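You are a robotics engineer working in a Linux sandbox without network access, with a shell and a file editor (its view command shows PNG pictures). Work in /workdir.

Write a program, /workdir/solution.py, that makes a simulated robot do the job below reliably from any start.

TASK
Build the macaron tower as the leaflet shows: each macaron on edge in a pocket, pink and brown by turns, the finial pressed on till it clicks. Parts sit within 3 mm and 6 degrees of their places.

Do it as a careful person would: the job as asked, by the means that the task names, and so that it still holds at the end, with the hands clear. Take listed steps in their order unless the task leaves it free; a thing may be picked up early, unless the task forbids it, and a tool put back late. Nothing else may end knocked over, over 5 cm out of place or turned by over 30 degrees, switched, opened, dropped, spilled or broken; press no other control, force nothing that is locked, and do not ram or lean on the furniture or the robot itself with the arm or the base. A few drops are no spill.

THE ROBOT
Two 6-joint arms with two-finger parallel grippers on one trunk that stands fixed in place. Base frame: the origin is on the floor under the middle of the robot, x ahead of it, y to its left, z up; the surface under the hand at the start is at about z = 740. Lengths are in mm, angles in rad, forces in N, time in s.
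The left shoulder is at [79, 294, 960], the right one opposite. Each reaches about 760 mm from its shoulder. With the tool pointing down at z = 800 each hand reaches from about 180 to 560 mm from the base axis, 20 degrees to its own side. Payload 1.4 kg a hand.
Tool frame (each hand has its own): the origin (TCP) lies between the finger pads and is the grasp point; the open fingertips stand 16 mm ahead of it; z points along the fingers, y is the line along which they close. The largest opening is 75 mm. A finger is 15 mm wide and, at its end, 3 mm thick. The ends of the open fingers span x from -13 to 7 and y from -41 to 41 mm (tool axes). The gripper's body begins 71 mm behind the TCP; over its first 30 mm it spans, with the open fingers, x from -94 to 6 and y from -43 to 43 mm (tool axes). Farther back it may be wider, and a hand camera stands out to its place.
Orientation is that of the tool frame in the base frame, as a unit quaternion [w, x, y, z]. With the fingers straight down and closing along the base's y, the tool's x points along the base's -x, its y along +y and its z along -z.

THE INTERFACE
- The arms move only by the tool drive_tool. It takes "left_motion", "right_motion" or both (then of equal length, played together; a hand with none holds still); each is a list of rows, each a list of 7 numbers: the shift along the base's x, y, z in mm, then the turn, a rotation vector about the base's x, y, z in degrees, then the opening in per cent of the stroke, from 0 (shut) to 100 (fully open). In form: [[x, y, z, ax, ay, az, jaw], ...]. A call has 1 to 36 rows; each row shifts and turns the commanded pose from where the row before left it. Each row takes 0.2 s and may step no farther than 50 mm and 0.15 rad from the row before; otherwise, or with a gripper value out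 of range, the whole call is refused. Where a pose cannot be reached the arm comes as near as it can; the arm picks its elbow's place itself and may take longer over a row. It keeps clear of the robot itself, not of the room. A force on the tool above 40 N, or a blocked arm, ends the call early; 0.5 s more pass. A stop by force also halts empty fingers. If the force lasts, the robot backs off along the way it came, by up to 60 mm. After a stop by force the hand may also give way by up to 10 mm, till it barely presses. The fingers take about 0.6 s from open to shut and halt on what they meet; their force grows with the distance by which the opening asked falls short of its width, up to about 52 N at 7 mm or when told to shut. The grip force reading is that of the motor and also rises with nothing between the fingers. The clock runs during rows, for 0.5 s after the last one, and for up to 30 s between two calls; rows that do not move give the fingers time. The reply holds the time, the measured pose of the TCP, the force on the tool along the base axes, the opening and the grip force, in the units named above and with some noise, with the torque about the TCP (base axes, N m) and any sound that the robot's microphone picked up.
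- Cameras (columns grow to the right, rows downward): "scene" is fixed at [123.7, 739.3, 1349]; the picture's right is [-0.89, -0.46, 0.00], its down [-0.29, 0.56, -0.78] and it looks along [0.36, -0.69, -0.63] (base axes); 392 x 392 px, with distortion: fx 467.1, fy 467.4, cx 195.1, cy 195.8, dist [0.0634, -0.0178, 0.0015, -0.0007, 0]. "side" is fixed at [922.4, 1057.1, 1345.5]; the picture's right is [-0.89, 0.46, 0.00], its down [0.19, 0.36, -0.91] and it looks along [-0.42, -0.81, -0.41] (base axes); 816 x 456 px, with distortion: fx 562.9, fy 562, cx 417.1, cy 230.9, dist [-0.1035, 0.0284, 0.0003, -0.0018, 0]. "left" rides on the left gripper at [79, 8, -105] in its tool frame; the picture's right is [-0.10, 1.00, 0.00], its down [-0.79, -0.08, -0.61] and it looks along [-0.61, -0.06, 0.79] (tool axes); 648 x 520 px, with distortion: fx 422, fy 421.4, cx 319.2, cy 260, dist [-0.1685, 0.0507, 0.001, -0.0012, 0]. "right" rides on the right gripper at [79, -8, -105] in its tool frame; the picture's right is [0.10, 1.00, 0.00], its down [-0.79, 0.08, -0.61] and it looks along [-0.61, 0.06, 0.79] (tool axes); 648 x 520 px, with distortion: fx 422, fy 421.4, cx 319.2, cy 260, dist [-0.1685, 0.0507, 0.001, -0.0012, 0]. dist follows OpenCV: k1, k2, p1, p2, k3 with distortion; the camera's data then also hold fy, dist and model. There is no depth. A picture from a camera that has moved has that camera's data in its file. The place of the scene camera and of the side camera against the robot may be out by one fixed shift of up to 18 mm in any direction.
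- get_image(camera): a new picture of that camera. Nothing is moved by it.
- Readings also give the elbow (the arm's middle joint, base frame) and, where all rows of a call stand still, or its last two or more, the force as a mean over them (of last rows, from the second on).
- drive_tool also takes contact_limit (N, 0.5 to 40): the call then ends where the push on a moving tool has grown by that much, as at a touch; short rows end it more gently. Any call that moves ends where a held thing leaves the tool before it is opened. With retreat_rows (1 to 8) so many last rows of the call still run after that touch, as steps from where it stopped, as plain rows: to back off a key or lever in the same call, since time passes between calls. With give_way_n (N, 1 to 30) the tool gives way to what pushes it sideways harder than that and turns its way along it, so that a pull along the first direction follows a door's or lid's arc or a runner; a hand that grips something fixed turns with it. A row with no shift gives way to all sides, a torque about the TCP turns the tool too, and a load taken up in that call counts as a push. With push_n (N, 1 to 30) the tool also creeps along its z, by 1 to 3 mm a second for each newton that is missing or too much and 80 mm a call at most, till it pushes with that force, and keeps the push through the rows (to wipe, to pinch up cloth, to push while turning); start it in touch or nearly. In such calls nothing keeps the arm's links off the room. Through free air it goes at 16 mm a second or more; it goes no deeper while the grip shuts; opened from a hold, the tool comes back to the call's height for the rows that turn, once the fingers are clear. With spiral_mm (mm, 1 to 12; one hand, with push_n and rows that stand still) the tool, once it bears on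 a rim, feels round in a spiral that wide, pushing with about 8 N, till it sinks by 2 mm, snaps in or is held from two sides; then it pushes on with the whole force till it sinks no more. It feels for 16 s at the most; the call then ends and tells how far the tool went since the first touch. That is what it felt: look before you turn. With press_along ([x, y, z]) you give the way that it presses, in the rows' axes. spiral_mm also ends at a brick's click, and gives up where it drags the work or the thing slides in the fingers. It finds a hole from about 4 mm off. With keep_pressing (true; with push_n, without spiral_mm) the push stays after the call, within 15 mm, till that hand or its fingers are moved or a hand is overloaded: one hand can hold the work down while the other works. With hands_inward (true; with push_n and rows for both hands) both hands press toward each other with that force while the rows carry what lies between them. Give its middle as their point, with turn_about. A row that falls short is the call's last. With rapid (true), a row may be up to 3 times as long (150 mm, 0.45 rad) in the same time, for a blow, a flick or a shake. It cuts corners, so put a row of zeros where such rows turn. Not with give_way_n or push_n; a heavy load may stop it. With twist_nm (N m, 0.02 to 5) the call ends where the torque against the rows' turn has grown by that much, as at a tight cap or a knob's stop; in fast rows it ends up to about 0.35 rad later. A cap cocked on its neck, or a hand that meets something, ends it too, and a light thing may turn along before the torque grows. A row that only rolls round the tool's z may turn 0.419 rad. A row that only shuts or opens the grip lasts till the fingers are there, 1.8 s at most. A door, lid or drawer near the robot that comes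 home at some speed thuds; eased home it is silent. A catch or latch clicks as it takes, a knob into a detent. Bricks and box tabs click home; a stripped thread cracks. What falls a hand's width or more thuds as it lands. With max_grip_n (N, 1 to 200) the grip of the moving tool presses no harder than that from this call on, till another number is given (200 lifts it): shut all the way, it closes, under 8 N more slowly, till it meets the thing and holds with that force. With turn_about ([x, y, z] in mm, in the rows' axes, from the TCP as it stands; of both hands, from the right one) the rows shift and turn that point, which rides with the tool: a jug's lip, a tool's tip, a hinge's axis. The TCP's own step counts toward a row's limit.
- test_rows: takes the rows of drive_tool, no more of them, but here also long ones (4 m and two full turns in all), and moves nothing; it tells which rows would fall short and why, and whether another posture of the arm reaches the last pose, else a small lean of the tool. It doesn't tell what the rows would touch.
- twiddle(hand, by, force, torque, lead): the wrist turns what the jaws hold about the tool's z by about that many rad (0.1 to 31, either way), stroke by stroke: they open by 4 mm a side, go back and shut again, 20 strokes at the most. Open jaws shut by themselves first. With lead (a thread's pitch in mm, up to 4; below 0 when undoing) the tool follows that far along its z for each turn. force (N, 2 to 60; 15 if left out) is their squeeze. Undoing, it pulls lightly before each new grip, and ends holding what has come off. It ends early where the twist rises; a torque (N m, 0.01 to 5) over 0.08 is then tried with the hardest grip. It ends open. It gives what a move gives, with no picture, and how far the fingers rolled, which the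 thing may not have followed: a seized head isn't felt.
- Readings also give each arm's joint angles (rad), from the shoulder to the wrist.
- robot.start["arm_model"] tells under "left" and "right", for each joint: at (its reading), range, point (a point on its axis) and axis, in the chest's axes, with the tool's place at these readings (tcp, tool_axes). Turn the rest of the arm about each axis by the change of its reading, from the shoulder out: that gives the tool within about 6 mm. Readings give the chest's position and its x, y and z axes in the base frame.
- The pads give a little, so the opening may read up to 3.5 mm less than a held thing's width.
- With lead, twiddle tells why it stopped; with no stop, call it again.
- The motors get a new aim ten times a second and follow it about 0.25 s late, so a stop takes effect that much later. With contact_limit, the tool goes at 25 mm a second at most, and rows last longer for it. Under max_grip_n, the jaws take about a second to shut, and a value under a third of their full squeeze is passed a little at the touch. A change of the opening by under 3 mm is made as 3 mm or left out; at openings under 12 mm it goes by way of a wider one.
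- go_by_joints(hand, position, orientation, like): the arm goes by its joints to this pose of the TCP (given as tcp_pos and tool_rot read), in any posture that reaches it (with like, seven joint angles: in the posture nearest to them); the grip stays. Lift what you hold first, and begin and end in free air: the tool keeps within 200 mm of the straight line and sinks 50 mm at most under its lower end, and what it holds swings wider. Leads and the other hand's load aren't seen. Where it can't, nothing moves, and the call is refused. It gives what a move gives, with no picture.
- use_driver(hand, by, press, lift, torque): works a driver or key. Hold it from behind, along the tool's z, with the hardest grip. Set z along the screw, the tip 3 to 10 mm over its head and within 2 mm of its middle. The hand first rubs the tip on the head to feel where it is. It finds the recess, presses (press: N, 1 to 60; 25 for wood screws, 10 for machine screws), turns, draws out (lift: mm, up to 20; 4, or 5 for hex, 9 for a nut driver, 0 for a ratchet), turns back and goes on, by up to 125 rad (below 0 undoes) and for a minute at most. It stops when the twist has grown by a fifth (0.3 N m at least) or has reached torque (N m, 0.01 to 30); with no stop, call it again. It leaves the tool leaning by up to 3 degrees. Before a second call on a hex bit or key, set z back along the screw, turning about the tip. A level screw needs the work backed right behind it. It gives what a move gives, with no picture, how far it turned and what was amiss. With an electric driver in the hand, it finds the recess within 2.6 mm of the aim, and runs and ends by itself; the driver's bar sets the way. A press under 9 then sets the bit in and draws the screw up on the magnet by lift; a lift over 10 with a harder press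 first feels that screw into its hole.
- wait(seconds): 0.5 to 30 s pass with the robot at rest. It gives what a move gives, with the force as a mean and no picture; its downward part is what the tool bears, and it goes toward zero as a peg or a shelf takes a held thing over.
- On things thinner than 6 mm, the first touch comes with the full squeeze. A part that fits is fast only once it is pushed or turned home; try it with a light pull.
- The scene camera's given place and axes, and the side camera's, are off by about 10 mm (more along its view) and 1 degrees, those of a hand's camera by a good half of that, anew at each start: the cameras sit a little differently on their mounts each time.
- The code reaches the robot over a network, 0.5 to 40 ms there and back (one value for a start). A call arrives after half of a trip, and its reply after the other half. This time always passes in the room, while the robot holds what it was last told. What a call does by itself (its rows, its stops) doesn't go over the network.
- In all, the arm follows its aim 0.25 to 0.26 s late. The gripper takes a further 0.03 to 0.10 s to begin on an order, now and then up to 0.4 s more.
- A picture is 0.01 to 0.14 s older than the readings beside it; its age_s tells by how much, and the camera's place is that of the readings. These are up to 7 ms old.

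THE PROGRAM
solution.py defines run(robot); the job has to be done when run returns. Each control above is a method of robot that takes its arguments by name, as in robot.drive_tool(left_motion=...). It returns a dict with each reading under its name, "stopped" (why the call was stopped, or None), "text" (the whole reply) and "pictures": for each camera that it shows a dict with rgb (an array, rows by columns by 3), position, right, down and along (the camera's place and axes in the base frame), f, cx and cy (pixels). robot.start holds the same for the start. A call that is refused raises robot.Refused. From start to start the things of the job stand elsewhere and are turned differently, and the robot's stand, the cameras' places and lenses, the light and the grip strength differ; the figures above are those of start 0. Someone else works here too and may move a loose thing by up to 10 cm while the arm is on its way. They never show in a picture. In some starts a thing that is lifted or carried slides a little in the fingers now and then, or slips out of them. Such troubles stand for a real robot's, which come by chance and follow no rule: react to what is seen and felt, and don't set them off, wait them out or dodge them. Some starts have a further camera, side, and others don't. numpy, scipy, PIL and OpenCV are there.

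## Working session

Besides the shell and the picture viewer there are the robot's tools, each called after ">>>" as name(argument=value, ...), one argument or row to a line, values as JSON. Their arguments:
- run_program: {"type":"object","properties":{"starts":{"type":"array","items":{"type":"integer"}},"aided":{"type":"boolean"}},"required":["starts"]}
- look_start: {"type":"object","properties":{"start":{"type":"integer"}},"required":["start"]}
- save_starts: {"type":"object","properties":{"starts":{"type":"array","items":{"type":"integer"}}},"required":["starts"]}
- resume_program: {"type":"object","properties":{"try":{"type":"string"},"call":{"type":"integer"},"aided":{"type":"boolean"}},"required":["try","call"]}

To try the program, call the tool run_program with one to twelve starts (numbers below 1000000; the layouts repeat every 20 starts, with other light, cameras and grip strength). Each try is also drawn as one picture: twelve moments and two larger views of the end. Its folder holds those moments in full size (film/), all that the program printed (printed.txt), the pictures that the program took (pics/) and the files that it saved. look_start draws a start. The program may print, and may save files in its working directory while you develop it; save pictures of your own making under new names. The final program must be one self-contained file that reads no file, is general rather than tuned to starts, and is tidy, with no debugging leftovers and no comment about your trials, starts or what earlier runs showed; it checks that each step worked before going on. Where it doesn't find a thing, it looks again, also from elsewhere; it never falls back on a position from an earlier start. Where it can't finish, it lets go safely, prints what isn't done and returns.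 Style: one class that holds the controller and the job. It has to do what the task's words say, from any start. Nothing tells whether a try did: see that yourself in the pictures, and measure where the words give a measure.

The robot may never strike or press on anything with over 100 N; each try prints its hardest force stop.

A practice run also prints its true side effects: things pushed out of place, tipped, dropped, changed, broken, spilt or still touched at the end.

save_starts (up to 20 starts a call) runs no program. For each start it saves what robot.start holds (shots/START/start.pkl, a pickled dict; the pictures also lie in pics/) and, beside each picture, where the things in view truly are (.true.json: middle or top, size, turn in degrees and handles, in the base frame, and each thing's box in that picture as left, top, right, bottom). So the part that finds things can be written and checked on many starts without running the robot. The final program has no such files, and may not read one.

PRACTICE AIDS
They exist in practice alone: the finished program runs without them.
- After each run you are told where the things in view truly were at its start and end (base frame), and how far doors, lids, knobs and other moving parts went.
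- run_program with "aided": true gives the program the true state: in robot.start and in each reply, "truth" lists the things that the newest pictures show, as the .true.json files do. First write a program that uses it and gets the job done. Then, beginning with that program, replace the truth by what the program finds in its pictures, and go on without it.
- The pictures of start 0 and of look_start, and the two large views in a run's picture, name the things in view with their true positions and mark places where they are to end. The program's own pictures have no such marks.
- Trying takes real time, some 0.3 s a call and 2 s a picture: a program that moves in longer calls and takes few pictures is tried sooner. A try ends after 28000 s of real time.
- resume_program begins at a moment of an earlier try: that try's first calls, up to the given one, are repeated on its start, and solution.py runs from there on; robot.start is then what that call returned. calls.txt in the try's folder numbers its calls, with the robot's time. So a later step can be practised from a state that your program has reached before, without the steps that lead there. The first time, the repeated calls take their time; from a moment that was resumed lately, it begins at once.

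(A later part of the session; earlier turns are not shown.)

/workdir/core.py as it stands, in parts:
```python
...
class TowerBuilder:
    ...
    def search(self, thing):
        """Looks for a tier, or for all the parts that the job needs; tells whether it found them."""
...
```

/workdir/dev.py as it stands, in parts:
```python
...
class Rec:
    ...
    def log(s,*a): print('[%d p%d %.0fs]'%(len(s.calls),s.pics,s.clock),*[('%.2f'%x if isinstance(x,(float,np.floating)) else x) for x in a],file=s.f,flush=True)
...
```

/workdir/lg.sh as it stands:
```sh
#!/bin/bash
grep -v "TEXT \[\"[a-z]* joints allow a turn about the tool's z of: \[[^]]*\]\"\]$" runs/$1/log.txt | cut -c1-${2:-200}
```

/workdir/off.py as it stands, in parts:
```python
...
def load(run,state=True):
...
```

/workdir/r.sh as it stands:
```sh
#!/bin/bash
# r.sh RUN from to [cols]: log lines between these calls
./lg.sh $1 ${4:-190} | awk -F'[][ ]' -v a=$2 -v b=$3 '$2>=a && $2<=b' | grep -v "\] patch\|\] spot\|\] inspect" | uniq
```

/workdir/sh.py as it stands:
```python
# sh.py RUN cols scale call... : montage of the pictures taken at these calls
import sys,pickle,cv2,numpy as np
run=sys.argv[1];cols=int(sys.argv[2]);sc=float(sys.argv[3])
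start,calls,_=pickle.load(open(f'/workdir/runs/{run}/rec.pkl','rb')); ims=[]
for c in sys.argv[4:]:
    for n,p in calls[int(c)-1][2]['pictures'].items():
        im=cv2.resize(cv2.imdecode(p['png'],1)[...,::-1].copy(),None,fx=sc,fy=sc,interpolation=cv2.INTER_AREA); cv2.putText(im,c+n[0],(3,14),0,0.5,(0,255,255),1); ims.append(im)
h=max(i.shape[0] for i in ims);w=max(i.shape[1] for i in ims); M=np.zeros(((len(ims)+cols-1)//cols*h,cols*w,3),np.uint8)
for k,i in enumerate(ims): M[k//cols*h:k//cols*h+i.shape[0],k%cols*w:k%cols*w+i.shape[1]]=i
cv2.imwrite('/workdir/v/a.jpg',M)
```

```bash
cd /workdir && ./r.sh 047_start206 560 775 | grep -v TEXT | head -150
```

```text
[565 p131 1147s] rival 0.70 yellow [ 448.49 -288.4   763.62] 31.02 0.90
[565 p131 1147s] STUDIED [ 446.54 -301.09  759.78] [('y', [448.0, -288.0, 764.0], 31)] []
[567 p132 1156s] refit small tier 79 0.97 [ 0.55  0.85  0.87  0.26 -0.01  0.02]
[567 p132 1156s] examine yellow macaron [(35, 1.0), (9, 1.0), (19, 0.58)]
[567 p132 1156s] examine yellow macaron [(94, 0.99), (46, 0.43), (48, 0.46)]
[567 p132 1156s] RESULT [-0.31  1.68  1.17] [ 0.11 -0.02]
[569 p133 1159s] refit small tier 93 0.91 [ 1.51 -1.89 -0.99 -0.35 -0.2  -0.29]
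[569 p133 1159s] examine yellow macaron [(68, 0.76), (79, 0.99), (27, 0.41)]
[569 p133 1159s] RESULT [-4.1  -0.41  8.58] [47.61  2.52]
[569 p133 1159s] WAY right yellow macaron [462.89 -10.6  896.49] 12.71 41.00 [ 0.62  0.68  1.18  0.86  1.55 -0.06] [-0.39  0.98  1.3   1.    1.68 -0.83] True False
[571 p134 1189s] refit yellow macaron 61 0.98 [-0.46 -2.74  2.52 -0.14  0.49  3.43]
[577 p134 1198s] took yellow macaron [ 0.35  0.34 -1.53 -0.07 -0.11 -0.38] 40.90 4.30
[579 p135 1204s] held yellow macaron 76 1.00 [ 0.23  0.12 -0.23  2.78 13.31 -0.17] 40.90
[586 p136 1212s] refit yellow macaron 105 0.99 [-0.94  0.09  0.52 -1.63  1.68  0.84]
[586 p136 1212s] WAY right yellow macaron [ 448.49 -288.4   763.62] 7.46 41.00 [ 0.03  0.67  1.77  0.51  1.52 -0.23] [0.17 0.5  1.87 0.59 0.71 1.75] False False
[588 p137 1218s] refit yellow macaron 100 0.97 [ 0.21  0.17 -0.88 -0.04 -0.54  1.28]
[593 p137 1225s] took yellow macaron [-0.29 -0.45 -1.06  0.1   0.14 -0.3 ] 40.90 5.80
[595 p138 1234s] refit small tier 106 0.91 [-2.8   0.98 -3.11  0.69 -0.2  -3.02]
[595 p138 1234s] held yellow macaron 65 1.00 [-1.5   0.22  1.3   0.01 -0.88 -0.16] 40.90
[599 p139 1238s] refit small tier 115 0.95 [ 0.37  1.18  0.16  0.87 -0.35 -1.21]
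[599 p139 1238s] held yellow macaron 65 1.00 [-0.09  0.    0.15 -0.01 -0.08 -0.1 ] 40.90
[606 p140 1245s] refit small tier 112 0.98 [-0.51 -2.09  0.98 -1.45  0.41  1.53]
[606 p140 1245s] examine yellow macaron [(96, 1.0), (58, 0.56), (53, 0.53)]
[606 p140 1245s] RESULT [-0.27 -1.81 -0.96] [-1.15 -0.62]
[606 p140 1245s] WAY right yellow macaron [ 409.87 -500.17  755.61] 21.31 41.00 [-0.21  1.08  1.32  1.04  2.1  -1.12] [ 0.67  0.28  2.11 -0.25  1.71  0.04] False True
[608 p141 1266s] refit yellow macaron 82 1.00 [ 1.18  0.62  0.3  -0.03 -0.07  0.  ]
[613 p141 1273s] took yellow macaron [ 3.01 -1.28 -0.98 -0.18 -0.25 -0.09] 40.60 4.60
[615 p142 1282s] refit small tier 101 0.85 [-1.58 -0.85  0.77 -0.17  0.56 -0.43]
[615 p142 1282s] held yellow macaron 51 0.69 [-1.91  0.17 -1.04 -0.08 -0.95  0.65] 40.60
[619 p143 1287s] refit small tier 93 0.78 [ 0.53 -1.47 -0.91  0.13  0.37  0.34]
[619 p143 1287s] held yellow macaron 25 0.33 [-0.19  0.02  0.32 -0.09  0.66  0.39] 40.60
[619 p143 1287s] held yellow macaron 25 0.34 [-0.2   0.01  0.32 -0.1   0.62  0.42] 40.60
[619 p143 1287s] held yellow macaron 24 0.33 [-0.21  0.01  0.35 -0.09  0.8   0.41] 40.60
[619 p143 1287s] held yellow macaron 15 0.21 [ 6.91  0.23 -5.42  0.05  0.33  0.4 ] 40.60
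[619 p143 1287s] held yellow macaron 17 0.28 [-8.51 -0.21  0.11 -0.05 -0.15 -0.04] 40.60
[619 p143 1287s] TROUBLE the yellow macaron isn't in the right hand as it should be
[627 p143 1304s] WAY right yellow macaron [ 414.76 -499.61  757.16] 21.90 41.00 [-0.19  0.98  1.49  0.86  2.12 -1.29] [ 0.66  0.28  2.1  -0.23  1.71  0.04] False True
[629 p144 1325s] refit yellow macaron 76 1.00 [ 0.52  1.23 -0.39 -0.06 -0.07 -0.15]
[634 p144 1332s] took yellow macaron [ 0.34 -0.26 -0.83  0.08  0.12  0.17] 40.60 6.50
[636 p145 1341s] refit small tier 111 0.95 [-2.3   0.66  0.49 -1.12  2.03  0.37]
[636 p145 1341s] held yellow macaron 36 0.57 [-1.74  0.09  1.43  0.18 -1.02  0.28] 40.60
[636 p145 1341s] held yellow macaron 47 0.63 [-1.52  0.08  1.32  0.18  0.44  0.35] 40.60
[636 p145 1341s] held yellow macaron 38 0.59 [-1.81  0.09  1.49  0.13 -1.14  0.12] 40.60
[636 p145 1341s] held yellow macaron 34 0.60 [-1.19  0.05  0.96  0.13  0.21  0.31] 40.60
[636 p145 1341s] held yellow macaron 47 0.63 [-1.62  0.09  1.36  0.11 -0.49  0.3 ] 40.60
[636 p145 1341s] TROUBLE the yellow macaron isn't in the right hand as it should be
[644 p145 1356s] WAY right yellow macaron [ 415.54 -498.39  758.28] 21.97 41.00 [-0.17  0.85  1.76  0.57  2.15 -1.58] [ 0.67  0.29  2.06 -0.15  1.7   0.05] False True
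[646 p146 1376s] refit yellow macaron 80 1.00 [ 0.05  0.76 -1.4   0.02 -0.1   0.03]
[651 p146 1383s] took yellow macaron [ 0.14  0.53 -0.48 -0.21 -0.03  0.27] 40.60 5.20
[653 p147 1392s] refit small tier 104 0.90 [-0.05 -0.27 -0.12 -1.39  1.9  -0.86]
[653 p147 1392s] held yellow macaron 48 0.65 [-1.46  0.16  0.37 -0.06 -1.15  0.42] 40.60
[653 p147 1392s] held yellow macaron 48 0.64 [-1.48  0.14  0.41 -0.09 -0.68  0.49] 40.60
[653 p147 1392s] held yellow macaron 49 0.65 [-1.52  0.14  0.46 -0.09 -0.66  0.47] 40.60
[653 p147 1392s] held yellow macaron 47 0.63 [-1.4   0.15  0.33 -0.02 -0.77  0.43] 40.60
[653 p147 1392s] held yellow macaron 47 0.64 [-1.57  0.16  0.41 -0.09 -2.34 -0.02] 40.60
[653 p147 1392s] TROUBLE the yellow macaron isn't in the right hand as it should be
[661 p147 1408s] WAY right yellow macaron [ 415.74 -497.64  757.69] 22.11 41.00 [-0.18  0.77  1.93  0.36  2.14 -1.79] [ 0.67  0.3   2.02 -0.08  1.71  0.06] False True
[663 p148 1431s] refit yellow macaron 87 1.00 [-1.47 -0.3  -0.5  -0.03 -0.04  0.12]
[668 p148 1438s] took yellow macaron [ 0.22  0.03 -1.72 -0.35  0.24  0.15] 40.60 6.40
[671 p149 1448s] refit small tier 109 0.94 [ 0.85  1.39  0.07  0.73 -1.12 -0.62]
[671 p149 1448s] held yellow macaron 47 0.63 [-2.22  0.15  0.9   0.1  -3.08  0.62] 40.60
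[671 p149 1448s] held yellow macaron 48 0.65 [-2.06  0.13  1.02  0.06  0.66  0.67] 40.60
[675 p150 1452s] refit small tier 98 0.82 [ 1.08 -1.19 -0.08  1.74 -2.59  1.36]
[675 p150 1452s] held yellow macaron 30 0.41 [ 0.13  0.04 -0.22  0.08 -0.66  0.16] 40.60
[675 p150 1452s] held yellow macaron 30 0.41 [ 0.14  0.04 -0.26  0.11 -0.73  0.17] 40.60
[675 p150 1452s] held yellow macaron 30 0.41 [ 0.07  0.04 -0.16  0.07 -0.64 -0.03] 40.60
[675 p150 1452s] held yellow macaron 17 0.22 [ 12.48  -0.49 -11.17  -0.23   0.4    0.04] 40.60
[675 p150 1452s] held yellow macaron 16 0.31 [-8.76  0.05 -0.92  0.02  1.24 -0.22] 40.60
[675 p150 1452s] TROUBLE the yellow macaron isn't in the right hand as it should be
[683 p150 1468s] WAY right yellow macaron [ 414.   -496.05  755.47] 25.18 41.00 [-0.23  1.19  1.09  1.23  2.04 -0.92] [ 0.67  0.28  2.1  -0.22  1.7   0.04] False True
[685 p151 1493s] refit yellow macaron 84 1.00 [-1.1  -3.21  0.05  0.01 -0.02  0.11]
[690 p151 1499s] took yellow macaron [ 0.79 -0.04 -0.04 -0.37 -0.2   0.09] 41.20 2.90
[693 p152 1509s] refit small tier 103 0.87 [-1.72  1.17  0.5  -0.59  1.71 -0.82]
[693 p152 1509s] held yellow macaron 48 0.63 [-2.    0.15 -0.9  -0.01 -0.91  0.31] 41.20
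[693 p152 1509s] held yellow macaron 37 0.50 [ 1.31  0.13 -4.34 -0.06 -2.31 -0.16] 41.20
[693 p152 1509s] held yellow macaron 48 0.63 [-2.01  0.14 -0.85 -0.02 -0.37  0.32] 41.20
[693 p152 1509s] held yellow macaron 29 0.32 [ 9.53 -0.47  4.99 -0.22 -0.02  0.05] 41.20
[693 p152 1509s] held yellow macaron 49 0.64 [-2.03  0.15 -0.86 -0.01 -0.81  0.16] 41.20
[693 p152 1509s] TROUBLE the yellow macaron isn't in the right hand as it should be
[701 p152 1524s] WAY right yellow macaron [ 413.42 -499.82  755.94] 26.16 41.00 [-0.19  0.98  1.51  0.84  2.13 -1.28] [ 0.67  0.29  2.06 -0.16  1.72  0.06] False True
[703 p153 1547s] refit yellow macaron 75 1.00 [ 0.48  2.51  1.1  -0.05 -0.   -0.06]
[708 p153 1554s] took yellow macaron [ 0.11  0.32 -0.87 -0.12  0.1   0.32] 40.90 4.40
[710 p154 1562s] refit small tier 109 0.94 [ 1.11 -1.01 -0.44 -1.1   1.16 -0.82]
[710 p154 1562s] held yellow macaron 49 0.65 [-1.33  0.18  0.78  0.06 -1.42  0.16] 40.90
[714 p155 1567s] refit small tier 107 0.89 [ 0.92 -0.46 -0.18  1.57 -2.53  1.58]
[714 p155 1567s] held yellow macaron 30 0.39 [-0.19  0.    0.14 -0.08 -0.76  0.08] 40.90
[714 p155 1567s] held yellow macaron 31 0.42 [-0.13  0.03 -0.05 -0.24 -1.34 -0.12] 40.90
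[714 p155 1567s] held yellow macaron 30 0.40 [-0.24 -0.    0.28 -0.09 -0.09 -0.08] 40.90
[714 p155 1567s] held yellow macaron 30 0.39 [-0.15 -0.02  0.17 -0.05 -0.08  0.39] 40.90
[714 p155 1567s] held yellow macaron 11 0.20 [-9.36  0.29  0.61  0.04 -0.99  0.46] 40.90
[714 p155 1567s] TROUBLE the yellow macaron isn't in the right hand as it should be
[722 p155 1582s] WAY right yellow macaron [ 412.84 -495.83  755.83] 27.56 41.00 [-0.21  1.05  1.35  1.    2.08 -1.12] [ 0.66  0.28  2.09 -0.21  1.7   0.04] False True
[724 p156 1605s] refit yellow macaron 78 1.00 [-1.27 -2.45 -0.17 -0.04  0.02 -0.11]
[729 p156 1612s] took yellow macaron [ 0.51 -0.38 -0.18 -0.24 -0.44 -0.21] 40.60 4.50
[731 p157 1621s] refit small tier 105 0.91 [-1.88  1.65  0.7  -0.34  1.1  -0.59]
[731 p157 1621s] held yellow macaron 47 0.63 [-1.93  0.1  -0.61  0.16 -0.06 -0.07] 40.60
[731 p157 1621s] held yellow macaron 36 0.51 [ 0.32 -0.02 -2.93  0.   -1.06 -0.44] 40.60
[731 p157 1621s] held yellow macaron 46 0.63 [-1.97  0.1  -0.57  0.13 -0.1  -0.08] 40.60
[731 p157 1621s] held yellow macaron 33 0.37 [ 8.85 -0.74  4.07 -0.23 -0.54  0.22] 40.60
[731 p157 1621s] held yellow macaron 47 0.63 [-1.96  0.11 -0.61  0.08 -0.65 -0.04] 40.60
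[731 p157 1621s] TROUBLE the yellow macaron isn't in the right hand as it should be
[739 p157 1636s] WAY right yellow macaron [ 412.01 -498.81  756.8 ] 4.11 41.00 [-0.32  1.01  1.28  1.03  1.81 -0.95] [0.14 0.52 2.26 0.32 1.23 1.66] False False
[741 p158 1662s] refit yellow macaron 81 0.98 [-1.3  -1.91 -0.16  0.29  0.03  0.83]
[746 p158 1669s] took yellow macaron [-1.15  1.08 -2.33 -0.05  0.06 -0.2 ] 40.90 6.10
[749 p159 1678s] held yellow macaron 69 1.00 [-2.48  0.14  1.25 -0.46 -0.78 -0.68] 40.90
[756 p160 1686s] refit yellow macaron 84 1.00 [-0.56 -0.6  -1.   -0.78 -0.89  0.1 ]
[756 p160 1686s] WAY right yellow macaron [ 350.07 -160.48  755.07] 20.79 41.00 [-0.04  0.67  2.26  0.23  0.85  1.46] [0.66 0.32 1.92 0.08 1.69 0.07] False True
[758 p161 1706s] refit yellow macaron 71 1.00 [ 0.38 -1.68 -0.79 -0.03  0.01 -0.08]
[763 p161 1714s] TROUBLE the right arm was stopped: stopped in row 4 (right hand): the force on the tool passed its limit at 41 N (the readings are from after the stop); the commanded pose i
[764 p161 1716s] WAY right yellow macaron [ 350.45 -162.16  754.28] 20.39 41.00 [-0.02  0.61  2.52 -0.21  0.88  1.85] [0.66 0.33 1.91 0.08 1.69 0.07] False True
[766 p162 1731s] refit yellow macaron 70 1.00 [-1.17  1.76  0.65  0.02  0.06 -0.02]
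[772 p162 1739s] TROUBLE the right arm was stopped: stopped in row 4 (right hand): the force on the tool passed its limit at 42 N (the readings are from after the stop); the commanded pose i
[772 p162 1739s] Traceback (most recent call last):
```

```bash
cd /workdir && python3 sh.py 047_start207 4 0.6 532 535 544 553 562 571 598 634 && cat > t96.py <<'E'
import pickle,sys,numpy as np
np.set_printoptions(precision=2,suppress=True,linewidth=200)
start,calls,_=pickle.load(open(f'runs/{sys.argv[1]}/rec.pkl','rb'))
h=sys.argv[4]
for i in range(int(sys.argv[2]),int(sys.argv[3])+1):
    n,k,c=calls[i-1]
    if n!='drive_tool' or h+'_motion' not in k: print(i,n); continue
    r=np.array(k[h+'_motion'])
    print(i,r[:,:6].sum(0),{a:b for a,b in k.items() if 'motion' not in a and a!='press_along'},np.array(c[h+'_tcp_pos']),np.array(c[h+'_joint angles']),c[h+'_wrist_force'])
E
python3 t96.py 047_start207 530 580 right
```

```text
530 [-149.72  378.76  238.12    1.58   -3.97   49.35] {} [360.4   6.9 998.9] [0.79 0.53 0.   1.07 1.24 1.59 0.13] [-6.7, -6.6, -3.6]
531 [0. 0. 0. 0. 0. 0.] {'max_grip_n': 200} [359.9   6.6 998.5] [0.79 0.53 0.   1.07 1.24 1.59 0.13] [1.9, 1.8, 1.5]
532 get_image
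533 [  2.88  -0.88 -11.98  -0.49   0.04  -0.6 ] {} [361.4   4.7 986.9] [0.79 0.53 0.   1.11 1.21 1.59 0.14] [-0.2, 0.7, 1.2]
534 [ 1.18  0.44 -6.56 -0.05 -0.08 -0.17] {} [361.8   4.  979.3] [0.78 0.53 0.   1.15 1.18 1.59 0.14] [2.7, 3.4, 2.3]
535 get_image
536 [ 3.24  2.95 -1.38 -2.39  2.08 -0.33] {} [367.6   9.8 978.7] [0.79 0.61 0.   1.02 1.26 1.6  0.14] [-6.7, -6.8, -4.5]
537 [-2.39 -3.01 -5.06 -0.81  0.88  0.03] {} [366.6   7.9 975.1] [0.79 0.62 0.   1.02 1.27 1.6  0.14] [-0.3, -1.3, 1.3]
538 [-1.28 -1.07 -4.31 -0.11  0.15  0.03] {} [362.1   4.6 966.9] [0.79 0.61 0.   1.05 1.26 1.6  0.14] [2.7, 1.2, 1.1]
539 [ 2.88  1.97  1.5   0.42 -0.23 -0.02] {} [366.7   7.  969.6] [0.78 0.62 0.   1.03 1.26 1.6  0.14] [-7.1, -7.0, -3.9]
540 [0. 0. 0. 0. 0. 0.] {'push_n': 7} [364.7   6.  965.3] [0.79 0.61 0.   1.06 1.24 1.6  0.14] [-3.1, -3.4, 7.1]
541 [0. 0. 0. 0. 0. 0.] {'push_n': 1} [365.7   6.1 965.5] [0.78 0.61 0.   1.06 1.24 1.6  0.14] [-6.9, -6.3, 0.7]
542 [-0.42  0.27 11.08  0.04  0.04  0.05] {} [367.2   8.3 974.6] [0.79 0.62 0.   1.01 1.28 1.6  0.14] [-7.1, -7.3, -4.3]
543 [-2.08 -1.66  7.87 -0.06  0.12  0.07] {} [365.9   7.4 981.4] [0.79 0.62 0.   0.98 1.31 1.6  0.14] [-4.4, -5.3, -4.2]
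544 get_image
545 [-0.29  1.31 -5.21 -1.92  1.9   0.19] {} [365.7   8.3 976.7] [0.79 0.68 0.   0.91 1.37 1.6  0.14] [-4.0, -4.0, -2.0]
546 [-0.22  0.21 -4.42 -0.1   0.13  0.02] {} [364.    6.4 973. ] [0.79 0.68 0.   0.92 1.37 1.6  0.14] [0.6, 0.2, 1.8]
547 [ 1.22  2.05 -3.91  0.08 -0.07  0.04] {} [364.3   7.5 970. ] [0.79 0.68 0.   0.93 1.36 1.6  0.14] [-0.3, -0.2, 2.0]
548 [ 0.8   0.88 -2.74  0.08 -0.07 -0.01] {} [364.8   8.6 967.5] [0.79 0.69 0.   0.93 1.35 1.6  0.14] [0.5, -1.1, 1.1]
549 [0. 0. 0. 0. 0. 0.] {'push_n': 7} [366.8   9.8 965.9] [0.79 0.68 0.   0.95 1.33 1.6  0.14] [-5.7, -6.8, 2.3]
550 [0. 0. 0. 0. 0. 0.] {'push_n': 1} [366.9  10.2 966.2] [0.79 0.69 0.   0.94 1.33 1.6  0.14] [-7.1, -7.4, 0.3]
551 [-1.31 -1.31  8.79 -0.07  0.06 -0.01] {} [366.6   9.5 972.2] [0.79 0.69 0.   0.91 1.36 1.6  0.14] [-6.1, -7.4, -3.7]
552 [-1.31 -0.92  8.65 -0.07  0.06 -0.01] {} [364.9   8.4 980. ] [0.79 0.69 0.   0.88 1.39 1.6  0.14] [-6.3, -6.8, -4.8]
553 get_image
554 [ 4.27  1.77 -7.36 -2.21  2.88  0.41] {} [369.7   9.7 974. ] [0.78 0.81 0.   0.7  1.51 1.6  0.14] [-8.1, -7.4, -5.0]
555 [-0.21  0.12 -5.16  0.02  0.34  0.22] {} [368.3   8.3 970.1] [0.78 0.81 0.   0.71 1.51 1.6  0.14] [-1.2, -0.1, 1.1]
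556 [ 0.99  1.39 -4.49  0.12  0.01  0.11] {} [367.1   8.2 966.9] [0.78 0.81 0.   0.72 1.5  1.6  0.14] [5.0, 4.3, 9.6]
557 [ 2.23  1.63 -3.43  0.24 -0.1   0.1 ] {} [367.9   8.4 966.4] [0.78 0.81 0.   0.72 1.5  1.59 0.13] [-4.0, -4.5, 8.0]
558 [0. 0. 0. 0. 0. 0.] {'push_n': 7} [368.3   8.8 966.3] [0.78 0.81 0.   0.72 1.5  1.59 0.13] [-3.0, -3.1, 6.8]
559 [0. 0. 0. 0. 0. 0.] {'push_n': 1} [370.   10.  966.3] [0.78 0.82 0.   0.71 1.5  1.59 0.13] [2.0, 3.1, 9.8]
560 [-0.41 -0.13  5.08  0.01 -0.07  0.07] {} [372.7  13.3 967.8] [0.78 0.83 0.   0.68 1.51 1.59 0.13] [-7.7, -7.8, -4.1]
561 [-3.26 -3.39  9.38 -0.14  0.06  0.06] {} [368.5   9.8 972.8] [0.78 0.82 0.   0.68 1.52 1.59 0.13] [8.1, 8.6, 2.8]
562 get_image
563 [-1.76  4.   -0.6  -1.64  1.97 -0.33] {} [366.8   9.2 972.4] [0.78 0.81 0.   0.69 1.52 1.59 0.13] [-5.1, -4.5, -3.9]
564 [-0.61  3.96 -4.4  -1.49  1.83 -0.39] {} [365.    9.6 969. ] [0.79 0.82 0.   0.7  1.53 1.59 0.13] [-6.9, -8.1, -4.5]
565 [ 1.14  3.63 -3.96 -0.99  1.35 -0.58] {} [364.5   9.3 967.3] [0.79 0.83 0.   0.7  1.53 1.59 0.13] [5.5, 5.2, 7.5]
566 [ 1.65  3.94 -4.19 -0.86  1.   -0.46] {} [364.3   9.7 966.4] [0.79 0.83 0.   0.7  1.52 1.59 0.13] [-2.0, -2.8, 6.4]
567 [0. 0. 0. 0. 0. 0.] {'push_n': 7} [364.5   9.5 966.5] [0.79 0.83 0.   0.7  1.52 1.59 0.13] [-5.6, -6.0, 2.5]
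568 [0. 0. 0. 0. 0. 0.] {'push_n': 1} [364.3   9.4 966.3] [0.79 0.82 0.   0.71 1.52 1.59 0.13] [4.2, 4.0, 13.5]
569 [ 1.7   3.7   4.65 -0.85  0.99 -0.46] {} [364.   10.5 966.4] [0.79 0.83 0.   0.69 1.54 1.59 0.14] [-6.2, -8.2, 4.4]
570 [ 1.81  2.48 10.28 -0.46  0.65 -0.11] {} [363.7  10.6 966.6] [0.79 0.84 0.   0.68 1.54 1.59 0.14] [-5.6, -7.9, 2.2]
571 get_image
572 [ 3.55  1.59  0.98 -1.73  1.81  0.32] {} [363.8   9.1 966.3] [0.79 0.82 0.   0.71 1.52 1.59 0.14] [4.9, 4.6, 13.1]
573 [ 4.37  3.71 -2.13 -1.8   1.91  0.44] {} [364.8   8.7 965.4] [0.78 0.83 0.   0.7  1.53 1.59 0.14] [-2.1, -1.0, 13.3]
574 [ 4.25  4.91 -3.44 -1.73  1.71  0.44] {} [364.1   9.5 964.6] [0.79 0.83 0.   0.69 1.53 1.59 0.14] [1.1, 1.2, 21.2]
575 [ 5.45  4.69 -4.11 -1.5   1.68  0.34] {} [364.    8.6 962.9] [0.79 0.85 0.   0.67 1.55 1.59 0.14] [-3.4, -2.9, 23.5]
576 [0. 0. 0. 0. 0. 0.] {'push_n': 7} [363.7   8.6 963.7] [0.79 0.83 0.   0.7  1.53 1.59 0.14] [2.8, -0.5, 22.1]
577 [0. 0. 0. 0. 0. 0.] {'push_n': 1} [363.6   8.9 964.2] [0.79 0.83 0.   0.7  1.53 1.59 0.14] [1.7, 0.0, 21.1]
578 [ 3.6   2.94  2.34 -1.56  1.56  0.02] {} [363.5   8.5 963.6] [0.79 0.83 0.   0.71 1.52 1.59 0.14] [1.6, 2.4, 22.0]
579 [ 1.97  1.59  7.29 -1.56  1.56  0.02] {} [363.5   8.6 963.7] [0.79 0.83 0.   0.71 1.52 1.59 0.14] [1.9, 1.4, 22.3]
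580 get_image
```

View /workdir/v/a.jpg

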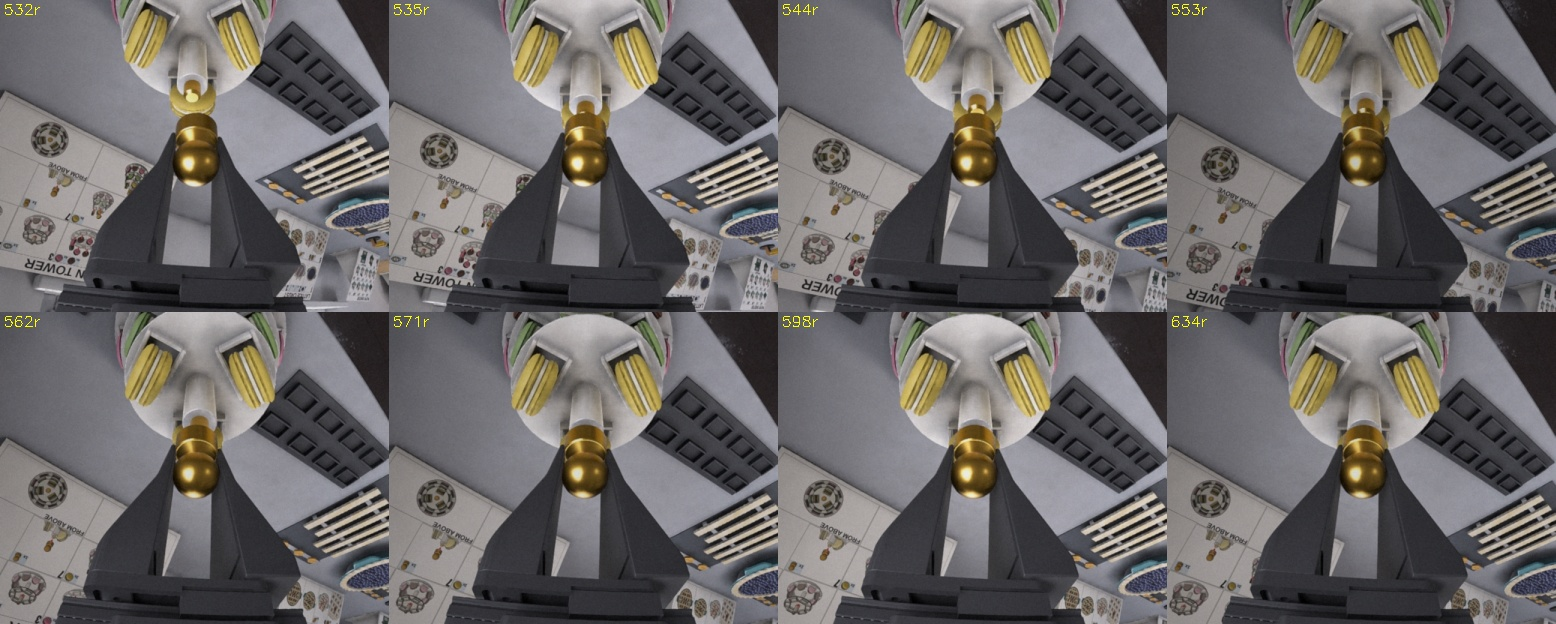

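```bash
cd /workdir && cat > t97.py <<'E'
import pickle,sys,numpy as np
np.set_printoptions(precision=2,suppress=True,linewidth=200)
start,calls,_=pickle.load(open(f'runs/{sys.argv[1]}/rec.pkl','rb'))
for i in map(int,sys.argv[2:]):
    n,k,c=calls[i-1]
    t=c.get('truth')
    if t is None: print(i,'none',c.keys()); continue
    for th in (t if isinstance(t,list) else t.values()):
        s=str(th)
        if 'finial' in s or 'small' in s: print(i,s[:400])
E
python3 t97.py 047_start207 524 532 535 544 553 562 571; grep -h "pressed 7" runs/04[2-7]_*/log.txt runs/039_*/log.txt | awk '{print $NF, $0}' | awk '$1>21 && $1<24' | wc -l
```

```text
165
```

```bash
cd /workdir && cat > t98.py <<'E'
import glob,re,numpy as np
for f in sorted(glob.glob('runs/03[49]_*/log.txt')+glob.glob('runs/04*_*/log.txt')):
    L=open(f).read().split('\n'); out=[]; on=False
    for l in L:
        if 'DONE small' in l: on=True
        if not on: continue
        m=re.search(r'pressed (\S+) \[([^\]]*)\]',l)
        if m and m.group(1) in('7',): out.append('P%.1f'%float(m.group(2).split()[2]))
        m=re.search(r'held finial (\d+) (\S+) \[([^\]]*)\]',l)
        if m and float(m.group(2))>.65: out.append('h%.1f'%float(m.group(3).split()[4]))
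        if 'took finial' in l: out=[]
        if 'heard: snap' in l or 'heard: click' in l: out.append('SNAP')
    if out: print(f[5:-8],' '.join(out)[:150])
E
python3 t98.py
```

```text
034_start60 h-1.1 h0.2 P1.7 SNAP
034_start61 h-0.2 h-0.8 P2.0 SNAP
034_start63 h-0.1
034_start64 h-0.3 h0.1 P1.6 SNAP
034_start65 h-0.5 h0.0 P12.4 h-0.1 P2.1 SNAP
034_start66 h-1.1 h0.9 P11.5 h2.0 P11.4 h1.1 P12.9 h-0.8 P2.1 SNAP
034_start67 h-0.3 h-0.2 P2.7 SNAP
034_start68 h-1.0 h0.7 P3.2 SNAP
034_start69 h-1.0 h-0.2 P3.1 SNAP
034_start70 h-0.3 h-0.4 P2.9 SNAP
034_start71 h-1.1 h-0.7 P2.6 SNAP
039_start73 h-0.8 h-1.4 P2.9 SNAP
039_start74 h-1.1 h-0.3 P3.0 SNAP
039_start75 h0.7 h-0.3 P1.8 SNAP
039_start76 h-0.4 h-0.8 P14.4 h-1.2 P3.8 SNAP
039_start77 h0.1 h0.2 P1.1 SNAP
039_start78 h-1.2 h-0.9 P12.5 h-0.7 P12.9 h-0.5 P12.5 h-0.2 P13.2 h-0.6 P2.5 SNAP
039_start79 h-1.4 h-2.0 P2.7 SNAP
039_start82 h-0.4 h-0.3 P3.2 SNAP
039_start83 h-1.1 h0.2 P2.9 SNAP
039_start86 h0.3 h-0.0 P14.0 h1.5 P12.2 h0.7 P11.3 h1.2 P8.0 h0.5 P10.1 h0.3 P10.3 h0.4 P-2.9 SNAP
039_start88 h0.4 h-0.9 P1.3 SNAP
042_start100 h-0.6 h-0.2 P2.2 SNAP
042_start101 h0.0 h-0.3 P2.2 SNAP
042_start102 h-0.1 h-1.0 P2.1 SNAP
042_start103 h-0.5 h-2.2 P4.3 SNAP
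042_start104 h-1.1 h-2.1 P2.0 SNAP
042_start105 h-1.5 h-1.3 P14.7 h-0.9 P14.9 h-0.1 P15.0 h0.3 P15.4 h-0.3 P14.3 h-0.5 P15.8 h0.3 P3.5 SNAP
042_start106 h-0.2 h-0.6 P2.3 SNAP
042_start107 h-0.1 h-0.3 P11.5 h-1.8 P11.8 h0.2 P2.2 SNAP
042_start108 h-0.2 h-0.2 P14.6 h-0.9 P16.9 h-0.5 P17.0 h0.3 P17.3 h-0.3 P18.6 h0.2 P17.5 h1.2 P17.4 h1.0 P16.3 h-0.3 P6.4 SNAP
042_start109 h0.1 h0.1 P1.3 SNAP
042_start110 h-0.2 h-1.9 P2.6 SNAP
042_start111 h-0.3 h-0.1 P2.9 SNAP
043_start112 h1.5 h-0.2 P1.4 SNAP
043_start113 h0.2 h-1.4 P2.4 SNAP
043_start114 h-0.4 h-1.0 P2.9 SNAP
043_start115 h0.3 h-0.6 P2.2 SNAP
043_start116 h0.3 h-1.5 P1.4 SNAP
043_start117 h-1.4 h-0.6 P2.6 SNAP
043_start118 h-0.7 h-0.2 P1.5 SNAP
043_start119 h-0.1 h-0.5 P12.5 h-0.2 P0.5 SNAP
043_start121 h0.4 h-2.3 P12.5 h-0.5 P1.9 SNAP
043_start122 h-2.1 h-1.3 P2.4 SNAP
043_start123 h0.3 h-1.3 P2.0 SNAP
044_start120 h-0.7 h-0.5 P13.6 h0.5 P4.5 SNAP
044_start124 h1.2 h0.0 P1.5 SNAP
044_start125 h0.5 h-0.1 P2.1 SNAP
044_start126 h0.2 h-0.1 P2.0 SNAP
044_start127 h-0.9 h0.1 P1.3 SNAP
044_start128 h1.3 h-0.4 P1.3 SNAP
044_start129 h0.6 h0.0 P2.1 SNAP
044_start130 h-1.9 h-0.1 P4.1 SNAP
044_start131 h-0.2 h0.0 P1.5 SNAP
044_start132 h1.1 h-0.4 P1.8 SNAP
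044_start133 h1.0 h0.7 P1.6 SNAP
044_start134 h-0.0 h-0.8 P2.1 SNAP
046_start143 h0.4 h0.2 P2.4 SNAP
047_start207 h0.5 h0.9 P13.7 h-0.1 P2.2 SNAP
047_start209 h0.6 h-0.3 P12.6 h0.2 P2.4 SNAP
```

```bash
cd /workdir && python3 sh.py 047_start206 4 0.6 608 615 619 636 749 756 758 766 && python3 t96.py 047_start206 757 772 right; cat runs/047_start206/printed.txt | tail -20 | cut -c1-250
```

```text
757 [-0.72 -8.22 -3.18 20.78 -1.37  0.55] {} [ 350.2 -167.3  812.5] [-0.03  0.51  0.    2.26  0.39  0.85  1.47] [-0.4, 0.9, 2.5]
758 get_image
759 [  0.37  -2.91 -16.88   0.03   0.01   0.01] {} [ 349.6 -169.5  795.2] [-0.04  0.57  0.    2.26  0.33  0.85  1.46] [1.4, 0.2, 1.4]
760 [  0.32  -1.33 -13.95   0.02  -0.    -0.02] {} [ 349.4 -171.1  781.3] [-0.04  0.62  0.    2.26  0.28  0.85  1.46] [-2.6, 1.0, 2.6]
761 [ 0.21 -0.07 -9.09 -0.   -0.06  0.06] {} [ 350.3 -169.5  776.1] [-0.05  0.66  0.    2.25  0.27  0.84  1.45] [-6.7, 0.3, 15.3]
762 [-0.45 -1.25 -8.94 -0.59 -0.1  -0.03] {} [ 349.2 -169.5  775.4] [-0.05  0.67  0.    2.25  0.26  0.82  1.44] [-8.0, -4.0, 30.3]
763 [ 0.38 -1.3  -8.24 -2.03 -0.17 -0.14] {} [ 350.6 -168.8  777.4] [-0.05  0.66  0.    2.25  0.26  0.81  1.44] [-5.6, -1.7, 18.6]
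764 [ 1.07 -0.05 42.52 -0.01 -0.13  0.  ] {} [ 348.6 -168.3  814.4] [-0.05  0.53  0.    2.25  0.4   0.82  1.44] [0.2, -0.1, -4.0]
765 [ -0.21  -0.02  -7.4   -2.19  -0.01 -16.3 ] {} [ 346.3 -167.9  807.4] [-0.02  0.41  0.    2.52  0.    0.88  1.84] [3.9, -1.5, -2.9]
766 get_image
767 [  0.73   2.02 -13.76  -0.04  -0.16  -0.08] {} [ 348.3 -166.   794.4] [-0.01  0.46  0.    2.52 -0.08  0.89  1.86] [-2.7, -0.7, 3.9]
768 [ -1.63  -0.4  -15.     0.03  -0.02   0.01] {} [ 347.3 -166.2  780.4] [-0.01  0.53  0.    2.52 -0.13  0.89  1.85] [0.6, -0.2, 3.4]
769 [ -1.02  -0.23 -10.01   0.05  -0.09  -0.01] {} [ 351.3 -166.6  773.8] [-0.02  0.57  0.    2.52 -0.21  0.88  1.84] [-4.3, -0.8, 18.3]
770 [-5.22  0.07 -8.84 -0.23  1.76 -0.45] {} [ 353.8 -164.5  772.7] [-0.02  0.59  0.    2.53 -0.27  0.87  1.83] [-8.1, -0.7, 28.6]
771 [-7.59 -1.92 -7.75 -0.63  3.78 -1.13] {} [ 351.9 -165.1  769.1] [-0.02  0.6   0.    2.53 -0.27  0.87  1.83] [-7.8, -0.3, 34.0]
772 [-5.78 -1.35 -4.15 -0.61  3.17 -0.97] {} [ 357.2 -163.7  774.7] [-0.02  0.59  0.    2.52 -0.28  0.85  1.82] [-5.2, 0.1, 17.3]
EXC
```

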